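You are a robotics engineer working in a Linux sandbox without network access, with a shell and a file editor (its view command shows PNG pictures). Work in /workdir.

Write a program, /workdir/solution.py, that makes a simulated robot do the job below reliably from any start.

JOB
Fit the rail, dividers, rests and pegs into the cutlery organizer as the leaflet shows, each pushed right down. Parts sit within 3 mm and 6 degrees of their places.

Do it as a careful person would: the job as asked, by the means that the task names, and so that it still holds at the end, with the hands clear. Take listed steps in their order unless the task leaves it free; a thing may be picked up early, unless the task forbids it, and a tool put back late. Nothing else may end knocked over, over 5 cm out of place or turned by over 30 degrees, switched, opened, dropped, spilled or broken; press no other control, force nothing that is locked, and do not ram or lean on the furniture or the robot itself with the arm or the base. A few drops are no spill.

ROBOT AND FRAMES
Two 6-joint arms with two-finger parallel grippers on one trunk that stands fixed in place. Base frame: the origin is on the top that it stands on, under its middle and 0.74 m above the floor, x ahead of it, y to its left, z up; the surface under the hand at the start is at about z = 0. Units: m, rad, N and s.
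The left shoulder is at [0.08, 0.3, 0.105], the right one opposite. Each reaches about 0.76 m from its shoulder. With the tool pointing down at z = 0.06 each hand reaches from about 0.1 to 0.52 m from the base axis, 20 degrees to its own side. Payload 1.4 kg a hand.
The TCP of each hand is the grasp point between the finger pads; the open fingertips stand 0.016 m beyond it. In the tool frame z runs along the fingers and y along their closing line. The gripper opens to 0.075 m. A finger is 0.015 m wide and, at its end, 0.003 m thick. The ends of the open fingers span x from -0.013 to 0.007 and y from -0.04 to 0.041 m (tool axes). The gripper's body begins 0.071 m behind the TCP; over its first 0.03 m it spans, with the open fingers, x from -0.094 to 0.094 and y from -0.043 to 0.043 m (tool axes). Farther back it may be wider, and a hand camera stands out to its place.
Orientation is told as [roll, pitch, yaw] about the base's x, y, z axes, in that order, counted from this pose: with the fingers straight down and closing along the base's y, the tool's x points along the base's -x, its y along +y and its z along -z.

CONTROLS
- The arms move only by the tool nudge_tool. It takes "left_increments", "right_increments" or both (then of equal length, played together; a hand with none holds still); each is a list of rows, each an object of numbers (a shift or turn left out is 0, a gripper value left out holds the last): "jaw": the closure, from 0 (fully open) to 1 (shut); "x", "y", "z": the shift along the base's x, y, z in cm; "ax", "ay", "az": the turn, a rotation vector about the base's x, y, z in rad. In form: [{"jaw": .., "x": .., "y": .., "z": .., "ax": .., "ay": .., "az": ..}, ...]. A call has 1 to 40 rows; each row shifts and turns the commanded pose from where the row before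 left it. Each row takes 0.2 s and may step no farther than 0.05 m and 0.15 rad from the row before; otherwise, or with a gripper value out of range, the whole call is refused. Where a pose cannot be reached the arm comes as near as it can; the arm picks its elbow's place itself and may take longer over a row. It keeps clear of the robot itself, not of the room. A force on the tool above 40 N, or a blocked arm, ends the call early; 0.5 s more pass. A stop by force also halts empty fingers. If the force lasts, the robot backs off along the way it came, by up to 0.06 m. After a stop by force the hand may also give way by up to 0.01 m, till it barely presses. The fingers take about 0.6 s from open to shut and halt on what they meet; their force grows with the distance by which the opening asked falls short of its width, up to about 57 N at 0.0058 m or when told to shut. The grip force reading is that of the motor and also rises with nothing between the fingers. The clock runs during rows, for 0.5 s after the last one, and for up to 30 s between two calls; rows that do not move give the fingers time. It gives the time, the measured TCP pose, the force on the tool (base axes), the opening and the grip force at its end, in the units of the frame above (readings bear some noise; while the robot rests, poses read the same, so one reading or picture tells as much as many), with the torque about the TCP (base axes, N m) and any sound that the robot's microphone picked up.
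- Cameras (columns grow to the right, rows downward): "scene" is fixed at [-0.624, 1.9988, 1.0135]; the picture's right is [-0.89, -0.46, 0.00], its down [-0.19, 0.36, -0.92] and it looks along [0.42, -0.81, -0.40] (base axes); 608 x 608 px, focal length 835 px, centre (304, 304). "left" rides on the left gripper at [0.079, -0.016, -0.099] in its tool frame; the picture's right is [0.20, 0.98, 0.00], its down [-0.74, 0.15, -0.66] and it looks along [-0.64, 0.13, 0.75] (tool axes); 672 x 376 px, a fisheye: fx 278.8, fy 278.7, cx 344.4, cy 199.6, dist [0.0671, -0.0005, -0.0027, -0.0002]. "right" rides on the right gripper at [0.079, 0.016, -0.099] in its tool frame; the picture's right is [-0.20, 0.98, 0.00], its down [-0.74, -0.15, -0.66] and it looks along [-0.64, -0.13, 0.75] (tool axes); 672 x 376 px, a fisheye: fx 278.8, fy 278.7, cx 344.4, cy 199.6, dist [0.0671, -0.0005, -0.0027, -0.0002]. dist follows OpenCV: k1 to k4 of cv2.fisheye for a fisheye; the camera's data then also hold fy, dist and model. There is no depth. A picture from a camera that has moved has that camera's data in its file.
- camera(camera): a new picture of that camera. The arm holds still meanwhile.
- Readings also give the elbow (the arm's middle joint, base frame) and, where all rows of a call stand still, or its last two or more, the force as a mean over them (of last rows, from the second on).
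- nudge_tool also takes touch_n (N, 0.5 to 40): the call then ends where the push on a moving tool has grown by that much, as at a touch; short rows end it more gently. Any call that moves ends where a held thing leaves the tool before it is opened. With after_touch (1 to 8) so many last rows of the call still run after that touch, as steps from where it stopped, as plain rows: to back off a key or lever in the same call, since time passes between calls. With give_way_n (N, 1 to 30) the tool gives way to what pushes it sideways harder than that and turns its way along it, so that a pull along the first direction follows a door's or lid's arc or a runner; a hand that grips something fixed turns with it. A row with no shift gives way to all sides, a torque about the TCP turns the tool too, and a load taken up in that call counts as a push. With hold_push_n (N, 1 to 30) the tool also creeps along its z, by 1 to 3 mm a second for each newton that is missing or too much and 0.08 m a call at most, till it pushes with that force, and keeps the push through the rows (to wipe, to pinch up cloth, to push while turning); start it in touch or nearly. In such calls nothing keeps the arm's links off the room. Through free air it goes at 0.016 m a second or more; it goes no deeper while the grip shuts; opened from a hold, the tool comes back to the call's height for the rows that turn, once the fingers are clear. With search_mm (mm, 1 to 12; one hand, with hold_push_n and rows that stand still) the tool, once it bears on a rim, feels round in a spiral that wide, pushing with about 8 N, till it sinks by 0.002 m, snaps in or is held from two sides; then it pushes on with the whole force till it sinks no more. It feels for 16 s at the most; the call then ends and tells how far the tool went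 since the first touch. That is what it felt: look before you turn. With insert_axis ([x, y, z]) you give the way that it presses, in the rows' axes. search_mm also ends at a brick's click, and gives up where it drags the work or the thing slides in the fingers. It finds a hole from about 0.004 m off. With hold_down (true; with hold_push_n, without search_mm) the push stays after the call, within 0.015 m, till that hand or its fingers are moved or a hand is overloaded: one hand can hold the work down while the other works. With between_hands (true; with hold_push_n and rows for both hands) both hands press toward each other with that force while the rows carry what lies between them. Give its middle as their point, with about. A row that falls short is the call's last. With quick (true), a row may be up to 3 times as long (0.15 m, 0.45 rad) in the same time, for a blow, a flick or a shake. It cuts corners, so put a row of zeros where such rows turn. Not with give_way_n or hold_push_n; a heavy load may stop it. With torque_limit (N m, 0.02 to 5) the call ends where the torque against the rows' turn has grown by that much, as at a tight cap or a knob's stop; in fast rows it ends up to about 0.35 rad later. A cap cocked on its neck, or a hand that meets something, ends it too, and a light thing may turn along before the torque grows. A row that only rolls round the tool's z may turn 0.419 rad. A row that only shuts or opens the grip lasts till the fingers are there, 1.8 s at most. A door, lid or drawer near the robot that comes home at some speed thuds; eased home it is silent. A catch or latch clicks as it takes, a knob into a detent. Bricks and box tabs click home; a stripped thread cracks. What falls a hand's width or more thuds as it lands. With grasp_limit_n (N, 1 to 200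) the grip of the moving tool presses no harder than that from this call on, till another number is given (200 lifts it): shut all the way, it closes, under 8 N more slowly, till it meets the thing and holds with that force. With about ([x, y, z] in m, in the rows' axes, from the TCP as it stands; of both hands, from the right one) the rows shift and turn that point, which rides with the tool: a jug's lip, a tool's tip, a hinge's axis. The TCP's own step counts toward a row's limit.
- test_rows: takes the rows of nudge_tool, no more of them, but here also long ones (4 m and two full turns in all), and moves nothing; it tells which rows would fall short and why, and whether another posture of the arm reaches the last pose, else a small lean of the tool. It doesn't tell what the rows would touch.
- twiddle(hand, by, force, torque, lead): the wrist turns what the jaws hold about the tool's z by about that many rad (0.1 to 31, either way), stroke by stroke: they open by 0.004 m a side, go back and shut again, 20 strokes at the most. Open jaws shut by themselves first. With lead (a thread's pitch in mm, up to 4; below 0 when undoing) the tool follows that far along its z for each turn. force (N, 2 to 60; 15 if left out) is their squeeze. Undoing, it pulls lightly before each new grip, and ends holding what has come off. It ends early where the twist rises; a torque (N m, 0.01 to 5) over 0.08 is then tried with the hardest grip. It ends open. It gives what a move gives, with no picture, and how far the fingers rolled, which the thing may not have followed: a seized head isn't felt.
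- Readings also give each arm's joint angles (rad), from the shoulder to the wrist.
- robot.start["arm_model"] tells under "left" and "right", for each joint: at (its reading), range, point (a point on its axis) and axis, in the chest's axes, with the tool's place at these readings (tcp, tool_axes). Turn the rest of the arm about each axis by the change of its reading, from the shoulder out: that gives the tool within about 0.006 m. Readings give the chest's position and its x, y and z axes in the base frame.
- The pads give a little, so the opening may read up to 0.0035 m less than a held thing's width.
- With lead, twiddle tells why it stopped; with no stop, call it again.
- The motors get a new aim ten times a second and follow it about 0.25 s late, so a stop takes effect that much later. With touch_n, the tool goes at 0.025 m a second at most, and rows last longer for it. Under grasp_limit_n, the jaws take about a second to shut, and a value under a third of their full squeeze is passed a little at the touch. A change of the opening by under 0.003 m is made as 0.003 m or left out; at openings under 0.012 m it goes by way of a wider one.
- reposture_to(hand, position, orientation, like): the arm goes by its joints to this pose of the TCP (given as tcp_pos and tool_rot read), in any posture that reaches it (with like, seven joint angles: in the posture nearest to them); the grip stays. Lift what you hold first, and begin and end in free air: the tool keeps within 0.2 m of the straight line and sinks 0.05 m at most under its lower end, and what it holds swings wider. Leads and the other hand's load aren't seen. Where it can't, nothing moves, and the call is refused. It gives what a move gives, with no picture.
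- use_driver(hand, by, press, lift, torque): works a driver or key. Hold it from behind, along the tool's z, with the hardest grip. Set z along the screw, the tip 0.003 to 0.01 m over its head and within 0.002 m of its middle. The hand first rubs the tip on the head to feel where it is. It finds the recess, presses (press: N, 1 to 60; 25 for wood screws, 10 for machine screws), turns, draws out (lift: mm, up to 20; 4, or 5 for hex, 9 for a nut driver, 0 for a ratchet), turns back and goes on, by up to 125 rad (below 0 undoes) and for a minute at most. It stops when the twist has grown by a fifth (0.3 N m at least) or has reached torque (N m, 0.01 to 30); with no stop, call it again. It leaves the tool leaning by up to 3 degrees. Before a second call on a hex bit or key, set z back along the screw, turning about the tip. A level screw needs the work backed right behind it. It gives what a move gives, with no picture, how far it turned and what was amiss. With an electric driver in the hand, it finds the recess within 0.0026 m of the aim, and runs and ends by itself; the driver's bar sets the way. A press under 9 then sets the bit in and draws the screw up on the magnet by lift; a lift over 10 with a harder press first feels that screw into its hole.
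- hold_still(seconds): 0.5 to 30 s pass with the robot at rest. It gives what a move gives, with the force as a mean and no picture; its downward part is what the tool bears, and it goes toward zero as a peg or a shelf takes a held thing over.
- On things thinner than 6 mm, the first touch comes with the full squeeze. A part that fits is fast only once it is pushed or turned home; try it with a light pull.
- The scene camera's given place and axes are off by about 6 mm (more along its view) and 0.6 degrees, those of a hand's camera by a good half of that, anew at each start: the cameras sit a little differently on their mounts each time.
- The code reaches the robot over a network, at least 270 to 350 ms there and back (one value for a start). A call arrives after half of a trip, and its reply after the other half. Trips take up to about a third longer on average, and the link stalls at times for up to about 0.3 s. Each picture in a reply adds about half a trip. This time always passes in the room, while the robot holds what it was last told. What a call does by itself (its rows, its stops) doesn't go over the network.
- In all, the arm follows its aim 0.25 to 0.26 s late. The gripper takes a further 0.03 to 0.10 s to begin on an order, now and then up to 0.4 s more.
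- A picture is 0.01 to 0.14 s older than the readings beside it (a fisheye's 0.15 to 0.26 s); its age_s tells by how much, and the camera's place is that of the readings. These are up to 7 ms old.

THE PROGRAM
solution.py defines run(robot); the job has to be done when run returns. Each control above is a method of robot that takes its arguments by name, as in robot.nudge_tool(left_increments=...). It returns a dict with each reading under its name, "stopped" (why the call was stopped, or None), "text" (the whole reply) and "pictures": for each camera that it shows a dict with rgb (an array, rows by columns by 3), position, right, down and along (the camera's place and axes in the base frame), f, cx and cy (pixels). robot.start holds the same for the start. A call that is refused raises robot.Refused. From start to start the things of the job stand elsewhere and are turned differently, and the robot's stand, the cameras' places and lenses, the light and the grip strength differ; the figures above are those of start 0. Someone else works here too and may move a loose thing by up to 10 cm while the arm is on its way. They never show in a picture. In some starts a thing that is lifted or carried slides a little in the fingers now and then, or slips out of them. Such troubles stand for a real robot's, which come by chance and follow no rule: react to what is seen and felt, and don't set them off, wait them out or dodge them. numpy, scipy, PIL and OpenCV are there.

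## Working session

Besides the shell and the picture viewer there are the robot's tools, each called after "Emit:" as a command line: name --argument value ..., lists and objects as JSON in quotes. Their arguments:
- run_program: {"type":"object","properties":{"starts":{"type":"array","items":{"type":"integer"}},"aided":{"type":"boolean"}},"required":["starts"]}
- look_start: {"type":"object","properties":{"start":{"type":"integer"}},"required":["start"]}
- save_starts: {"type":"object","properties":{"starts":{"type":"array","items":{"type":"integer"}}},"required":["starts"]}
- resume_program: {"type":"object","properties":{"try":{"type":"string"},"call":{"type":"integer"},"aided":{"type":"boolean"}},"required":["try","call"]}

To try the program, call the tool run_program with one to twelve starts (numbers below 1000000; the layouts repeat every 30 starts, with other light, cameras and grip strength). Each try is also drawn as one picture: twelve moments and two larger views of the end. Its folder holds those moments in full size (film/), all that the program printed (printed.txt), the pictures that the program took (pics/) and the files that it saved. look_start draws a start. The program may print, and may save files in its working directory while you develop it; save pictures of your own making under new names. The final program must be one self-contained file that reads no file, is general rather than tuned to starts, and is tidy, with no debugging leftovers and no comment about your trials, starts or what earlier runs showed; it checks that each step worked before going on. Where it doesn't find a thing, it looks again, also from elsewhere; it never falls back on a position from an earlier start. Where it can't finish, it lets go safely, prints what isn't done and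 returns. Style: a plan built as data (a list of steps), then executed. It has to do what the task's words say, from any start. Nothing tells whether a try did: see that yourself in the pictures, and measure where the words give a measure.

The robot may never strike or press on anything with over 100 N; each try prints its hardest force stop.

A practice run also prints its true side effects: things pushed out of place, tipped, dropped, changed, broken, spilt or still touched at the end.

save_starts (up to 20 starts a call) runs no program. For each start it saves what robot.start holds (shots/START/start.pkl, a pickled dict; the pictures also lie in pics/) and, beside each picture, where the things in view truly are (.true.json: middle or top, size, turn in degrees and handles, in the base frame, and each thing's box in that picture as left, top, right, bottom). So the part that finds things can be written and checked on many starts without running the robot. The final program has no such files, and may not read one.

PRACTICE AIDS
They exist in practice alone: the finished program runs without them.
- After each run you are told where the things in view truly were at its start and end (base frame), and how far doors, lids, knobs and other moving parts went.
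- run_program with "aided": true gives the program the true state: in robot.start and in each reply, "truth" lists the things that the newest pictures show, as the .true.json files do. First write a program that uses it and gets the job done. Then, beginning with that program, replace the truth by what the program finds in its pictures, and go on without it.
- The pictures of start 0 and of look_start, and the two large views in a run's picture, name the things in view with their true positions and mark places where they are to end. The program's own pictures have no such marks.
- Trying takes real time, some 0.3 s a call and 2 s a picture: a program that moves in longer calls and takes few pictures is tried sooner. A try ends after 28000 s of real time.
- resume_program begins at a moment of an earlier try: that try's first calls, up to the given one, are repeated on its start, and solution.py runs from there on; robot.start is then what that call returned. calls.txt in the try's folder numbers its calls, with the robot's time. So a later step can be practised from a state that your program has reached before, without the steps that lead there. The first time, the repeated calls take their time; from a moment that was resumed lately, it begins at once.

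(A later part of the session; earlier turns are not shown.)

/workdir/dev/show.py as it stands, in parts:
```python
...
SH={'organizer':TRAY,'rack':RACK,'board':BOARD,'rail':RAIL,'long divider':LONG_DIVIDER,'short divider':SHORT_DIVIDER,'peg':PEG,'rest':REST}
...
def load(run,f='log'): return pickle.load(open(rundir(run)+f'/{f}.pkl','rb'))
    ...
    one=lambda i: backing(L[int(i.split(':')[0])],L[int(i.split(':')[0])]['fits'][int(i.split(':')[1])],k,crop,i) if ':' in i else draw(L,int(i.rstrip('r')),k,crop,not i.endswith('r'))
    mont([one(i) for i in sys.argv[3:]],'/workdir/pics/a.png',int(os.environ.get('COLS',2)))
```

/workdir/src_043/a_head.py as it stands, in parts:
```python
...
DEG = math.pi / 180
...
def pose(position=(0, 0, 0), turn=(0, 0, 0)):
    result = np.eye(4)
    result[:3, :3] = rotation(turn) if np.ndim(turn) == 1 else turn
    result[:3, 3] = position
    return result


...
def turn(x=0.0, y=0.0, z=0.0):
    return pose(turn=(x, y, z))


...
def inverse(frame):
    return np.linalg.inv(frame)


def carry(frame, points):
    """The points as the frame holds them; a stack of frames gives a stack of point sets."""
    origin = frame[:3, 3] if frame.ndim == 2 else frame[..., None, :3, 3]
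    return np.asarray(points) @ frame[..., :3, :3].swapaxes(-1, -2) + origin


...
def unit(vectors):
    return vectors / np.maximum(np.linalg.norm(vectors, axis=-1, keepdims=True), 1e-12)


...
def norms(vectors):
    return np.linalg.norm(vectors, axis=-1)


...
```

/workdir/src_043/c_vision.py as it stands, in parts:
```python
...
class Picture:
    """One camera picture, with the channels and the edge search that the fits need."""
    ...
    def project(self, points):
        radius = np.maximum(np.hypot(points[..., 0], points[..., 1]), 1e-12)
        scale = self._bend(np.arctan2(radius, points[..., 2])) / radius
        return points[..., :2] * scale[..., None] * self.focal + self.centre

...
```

View /workdir/runs/043_start130/film.png

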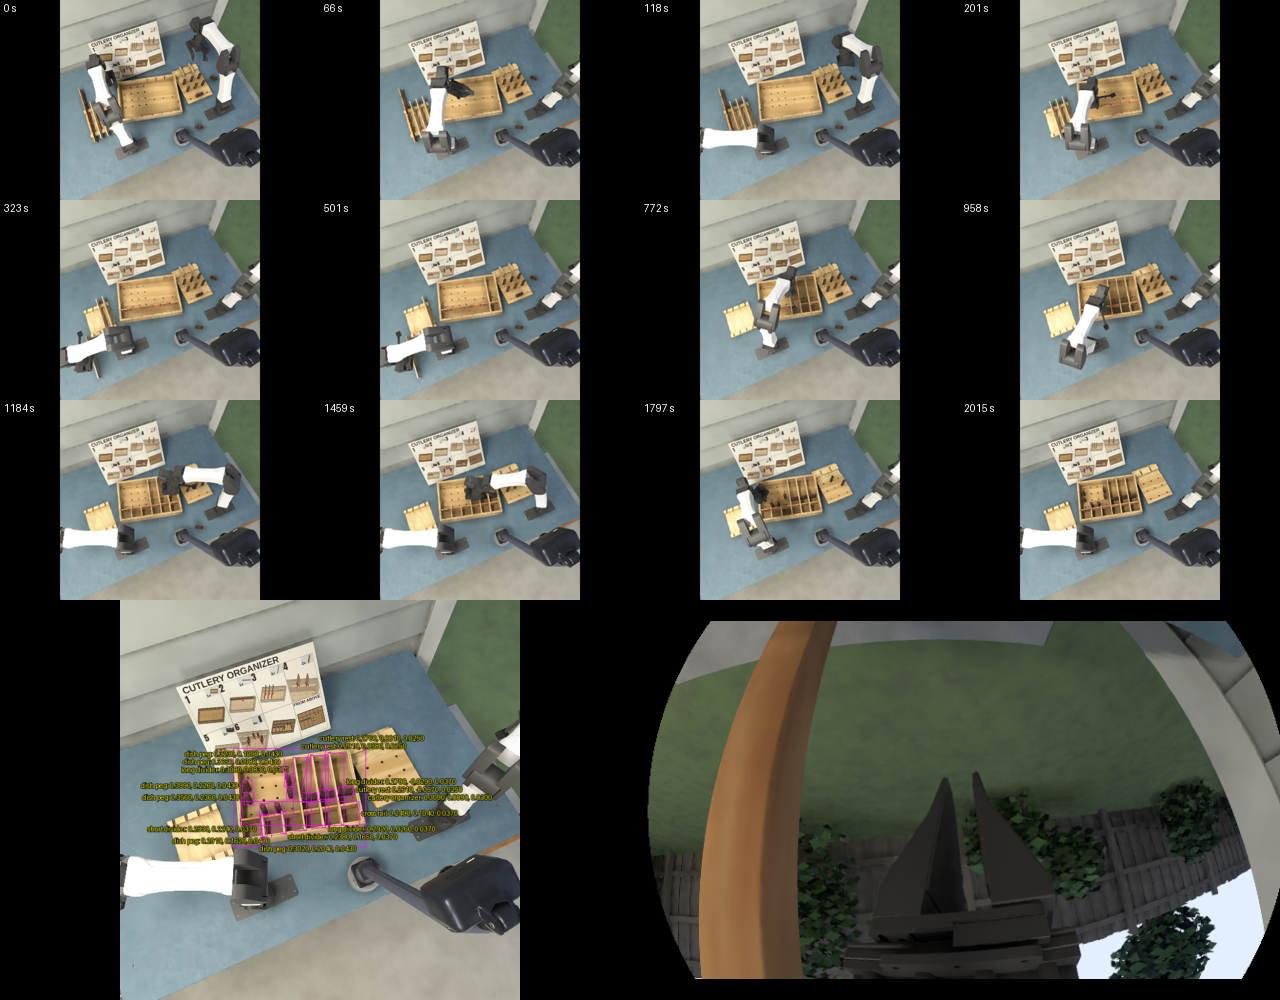

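```bash
cd /workdir; ls; ls shots | wc -l; ls runs/043_start130 | head; ls runs/043_start130/film; ls pics | head -50
```

```text
__pycache__
dev
pics
runs
shots
solution.py
src
src_018
src_023
src_026
src_029
src_032
src_033
src_042
src_043
src_v1
start0
30
calls.txt
end.pkl
film
film.png
log.pkl
moves.pkl
pics
printed.txt
solution.py
trace.txt
00_0s.png
01_66s.png
02_118s.png
03_201s.png
04_323s.png
05_501s.png
06_772s.png
07_958s.png
08_1184s.png
09_1459s.png
10_1797s.png
11_2015s.png
a.png
b.png
c.png
```

```bash
cd /workdir; ls shots/3 shots/3/pics; python3 - <<'E'
import json,glob
for s in range(30):
    out=[]
    for f in sorted(glob.glob(f'shots/{s}/pics/*.true.json')):
        d=json.load(open(f))
        T=d if isinstance(d,list) else d.get('things',d)
        for t in T:
            if isinstance(t,dict) and t.get('name')=='leaflet': out.append((f.split('_')[-1][:5],t.get('box')))
    print(s,out)
E
```

```text
shots/3:
pics
start.pkl

shots/3/pics:
000_left.json
000_left.png
000_left.true.json
000_right.json
000_right.png
000_right.true.json
000_scene.json
000_scene.png
000_scene.true.json
0 []
1 []
2 []
3 []
4 []
5 []
6 [('left.', [23, 129, 449, 463]), ('right', [512, 149, 685, 454]), ('scene', [105, 194, 270, 358])]
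7 []
8 [('left.', [9, 68, 376, 495]), ('right', [473, 115, 683, 489]), ('scene', [277, 159, 494, 350])]
9 []
10 []
11 [('left.', [36, 120, 542, 467]), ('right', [600, 101, 684, 264]), ('scene', [84, 169, 300, 348])]
12 []
13 []
14 [('left.', [8, 91, 221, 496]), ('right', [516, 217, 685, 470]), ('scene', [295, 252, 403, 342])]
15 []
16 []
17 []
18 [('left.', [5, 115, 264, 491]), ('right', [411, 56, 679, 464]), ('scene', [263, 137, 516, 348])]
19 []
20 []
21 []
22 []
23 []
24 []
25 []
26 []
27 []
28 []
29 []
```

```bash
cd /workdir; cat dev/show.py | head -30; python3 - <<'E'
import json
d=json.load(open('/workdir/shots/8/pics/000_scene.true.json'))
T=d if isinstance(d,list) else d.get('things',d)
for t in T:
    if t['name'] in('leaflet','cutlery organizer'): print(t)
E
```

```text
from lib import *
SH={'organizer':TRAY,'rack':RACK,'board':BOARD,'rail':RAIL,'long divider':LONG_DIVIDER,'short divider':SHORT_DIVIDER,'peg':PEG,'rest':REST}
def rundir(run): return '/workdir/runs/%s_start%s'%tuple(run.split('_'))
def load(run,f='log'): return pickle.load(open(rundir(run)+f'/{f}.pkl','rb'))
def pic(e):
    d=dict(e['data'],rgb=cv2.imdecode(e['jpg'],1)); p=Picture(d); p.cover_gripper(e['mount'],e['opening']); return p
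class N: pass
def view(e,cam=None,casts=None):
    h=N(); h.camera=N(); h.camera.own=e['mount']; h.camera.frame=e['cam'] if cam is None else cam; h.opening=e['opening']; h.casts=[FINGER_GREY] if casts is None else casts
    return View(h,dict(e['data'],rgb=cv2.imdecode(e['jpg'],1)))
def draw(L,i,k=1.3,crop=None,lines=True):
    e=L[i]; p=pic(e); C=inverse(e['cam'])
    al=[(SH[n],C@f) for n,f in e['things'] if f[2,3]>-0.5]
    return overlay(p,[(s,f,(0,255,0) if j<3 else(0,0,255),C[:3,2],al[:j]+al[j+1:]) for j,(s,f) in enumerate(al)] if lines else [],k=k,crop=crop,label=str(i))
def model_of(f):
    T=f['things']; k=f['thing']; return [(SH[T[k][0]],I4)]+[(SH[n],inverse(T[k][1])@g) for (n,g),p in zip(T,f['parents']) if p==k]
def screens_of(f):
    T=f['things']; k=f['thing']; C=inverse(f['cam']); return [(SH[n],C@g) for j,((n,g),p) in enumerate(zip(T,f['parents'])) if j!=k and p!=k]
def backing(e,f,k=1.0,crop=None,label=''):
    p=pic(e); C=inverse(f['cam']); c=Contour(p,model_of(f),f['frame'],C[:3,2],screens_of(f),900)
    im=overlay(p,[],k=k)
    if len(c.places)>=12:
        px,nr,_=c.at(f['frame']); off,cl=p.find_edges(px,nr,c.signed,c.layer,1.2); s=np.minimum(2*cl,1)*np.exp(-0.5*(off/0.6)**2)
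        for (u,v),q,sg in zip((px+0.5)*k-0.5,s,c.signed): cv2.circle(im,(int(round(u)),int(round(v))),1,(0,255,0) if q>0.5 else (0,0,255) if sg else (255,0,255),-1)
    if crop: x0,y0,x1,y1=[int(v*k) for v in crop]; im=im[y0:y1,x0:x1].copy()
    cv2.putText(im,'%s %.2f n%d'%(label,f['support'],f['count']),(5,15),0,0.5,(0,255,255),1); return im
if __name__=='__main__':
    L=load(sys.argv[1]); print(len(L))
    k=float(sys.argv[2]); crop=eval(os.environ.get('CROP','None'))
    one=lambda i: backing(L[int(i.split(':')[0])],L[int(i.split(':')[0])]['fits'][int(i.split(':')[1])],k,crop,i) if ':' in i else draw(L,int(i.rstrip('r')),k,crop,not i.endswith('r'))
{'name': 'cutlery organizer', 'centre': [0.281, 0.112, 0.03], 'size': [0.382, 0.262, 0.059], 'yaw': -99.0, 'tilt': 0, 'foot_top_z': [0.0, 0.059], 'box': [166, 280, 383, 415]}
{'name': 'leaflet', 'centre': [0.571, 0.142, 0.133], 'size': [0.42, 0.193, 0.265], 'yaw': -92.0, 'tilt': 0, 'foot_top_z': [0.0, 0.265], 'box': [277, 159, 494, 350]}
```

```bash
cd /workdir/dev; cat > lf.py <<'E'
from show import *
import glob
runs=sys.argv[1:]
tiles=[]
for r in runs:
    L=load(r); T=[f for n,f in L[-1]['things'] if n=='organizer'][0]
    tr=[t for e in L for t in (e['truth'] or []) if t['name']=='leaflet']
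    if tr: c=np.array(tr[0]['centre']); yaw=(tr[0]['yaw']+90)*DEG
    else:
        front=max(carry(f,SH[n].corners)[:,0].max() for n,f in L[-1]['things'][:3]); c=np.array([front+0.11,T[1,3]+0.02,0.133]); yaw=0
    F=pose(c)@turn(z=yaw)@turn(y=26*DEG)
    u,v=np.meshgrid(np.arange(0.0,-0.27,-0.0009),np.arange(0.03,-0.18,-0.0009))
    P=carry(F,np.stack([0*u,u,v],-1).reshape(-1,3))
    best=None
    for i,e in enumerate(L):
        p=Picture(dict(e['data'],rgb=np.zeros((376,672,3))+99)) if i==0 else p
        loc=carry(inverse(e['cam']),P[::397]); px=p.project(loc)
        ins=((px>(40,5))&(px<(630,290))).all(1)
        sight=unit(e['cam'][:3,3]-P[::397]); sc=(ins*np.clip(-sight@F[:3,0],0,1)/norms(loc)**0.7).mean()*ins.mean()**2*(0.5 if e['load'] is not None else 1)
        if best is None or sc>best[0]: best=(sc,i)
    e=L[best[1]]; p=Picture(dict(e['data'],rgb=cv2.imdecode(e['jpg'],1)))
    px=p.project(carry(inverse(e['cam']),P)).reshape(*u.shape,2).astype(np.float32)
    im=cv2.remap(p.rgb,px,None,cv2.INTER_CUBIC).clip(0,255).astype(np.uint8)[...,::-1].copy()
    cv2.putText(im,r,(5,15),0,0.5,(0,0,255),1); tiles.append(im)
while len(tiles)%5: tiles.append(0*tiles[0])
cv2.imwrite('/workdir/pics/a.png',np.vstack([np.hstack(tiles[i:i+5]) for i in range(0,len(tiles),5)]))
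E
PYTHONPATH=. python3 lf.py $(for s in 106 112 113 114 115 116 117 118 119 120 121 122; do echo 042_$s; done) $(for s in 123 124 125 126 127 128 129 130 131 132 133 134; do echo 043_$s; done)
```

```text
Traceback (most recent call last):
  File "/workdir/dev/lf.py", line 1, in <module>
    from show import *
  File "/workdir/dev/show.py", line 1, in <module>
    from lib import *
  File "/workdir/dev/lib.py", line 2, in <module>
    import numpy as np,cv2
ModuleNotFoundError: No module named 'cv2'
```

View /workdir/pics/a.png

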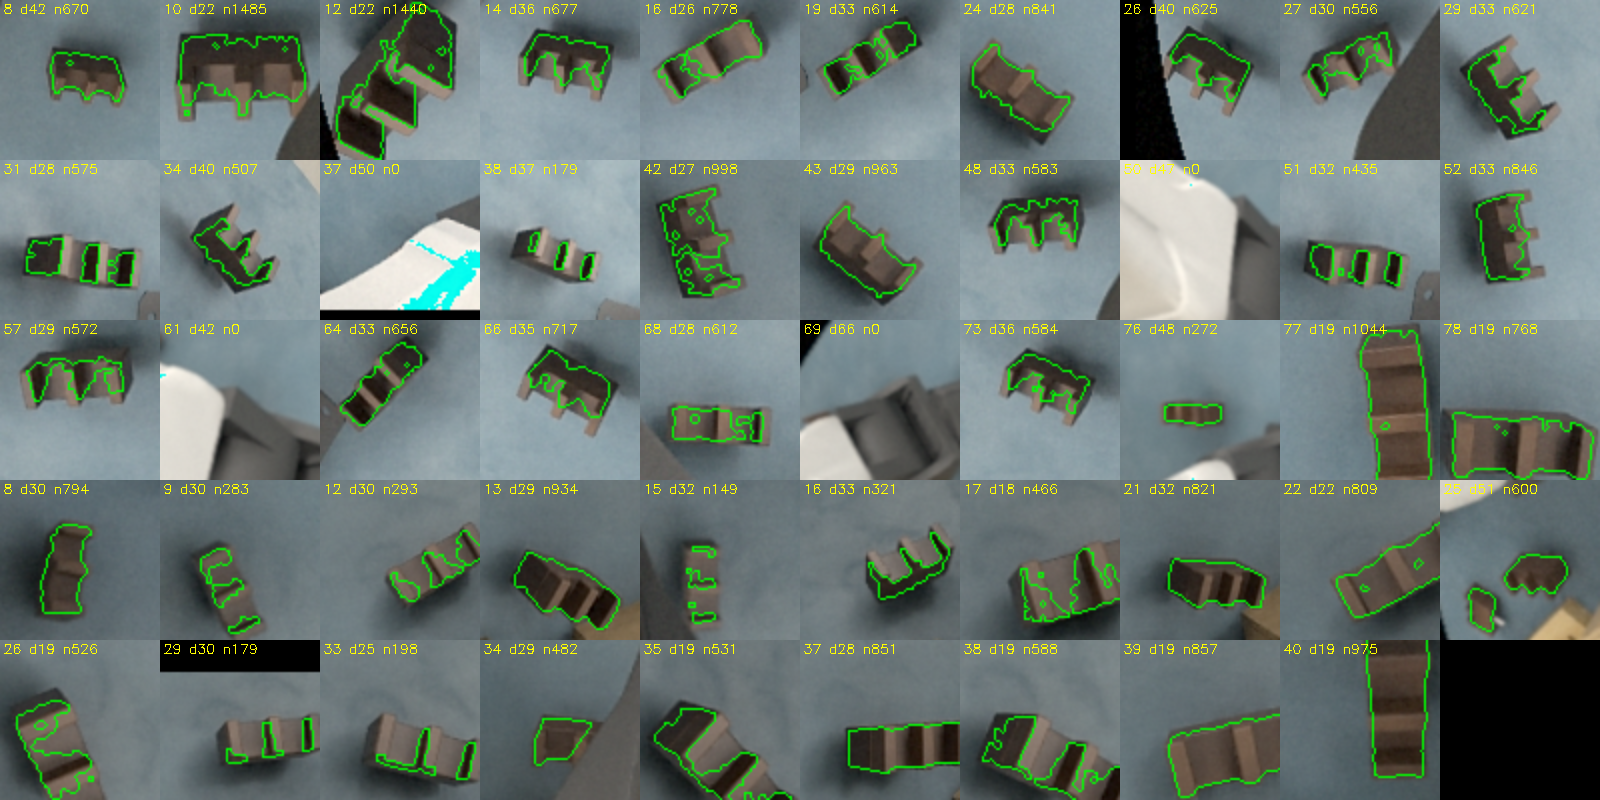

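```bash
cd /workdir/dev; python3 lf.py $(for s in 106 112 113 114 115 116 117 118 119 120 121 122; do echo 042_$s; done) $(for s in 123 124 125 126 127 128 129 130 131 132 133 134; do echo 043_$s; done)
```

```text
(no output)
```

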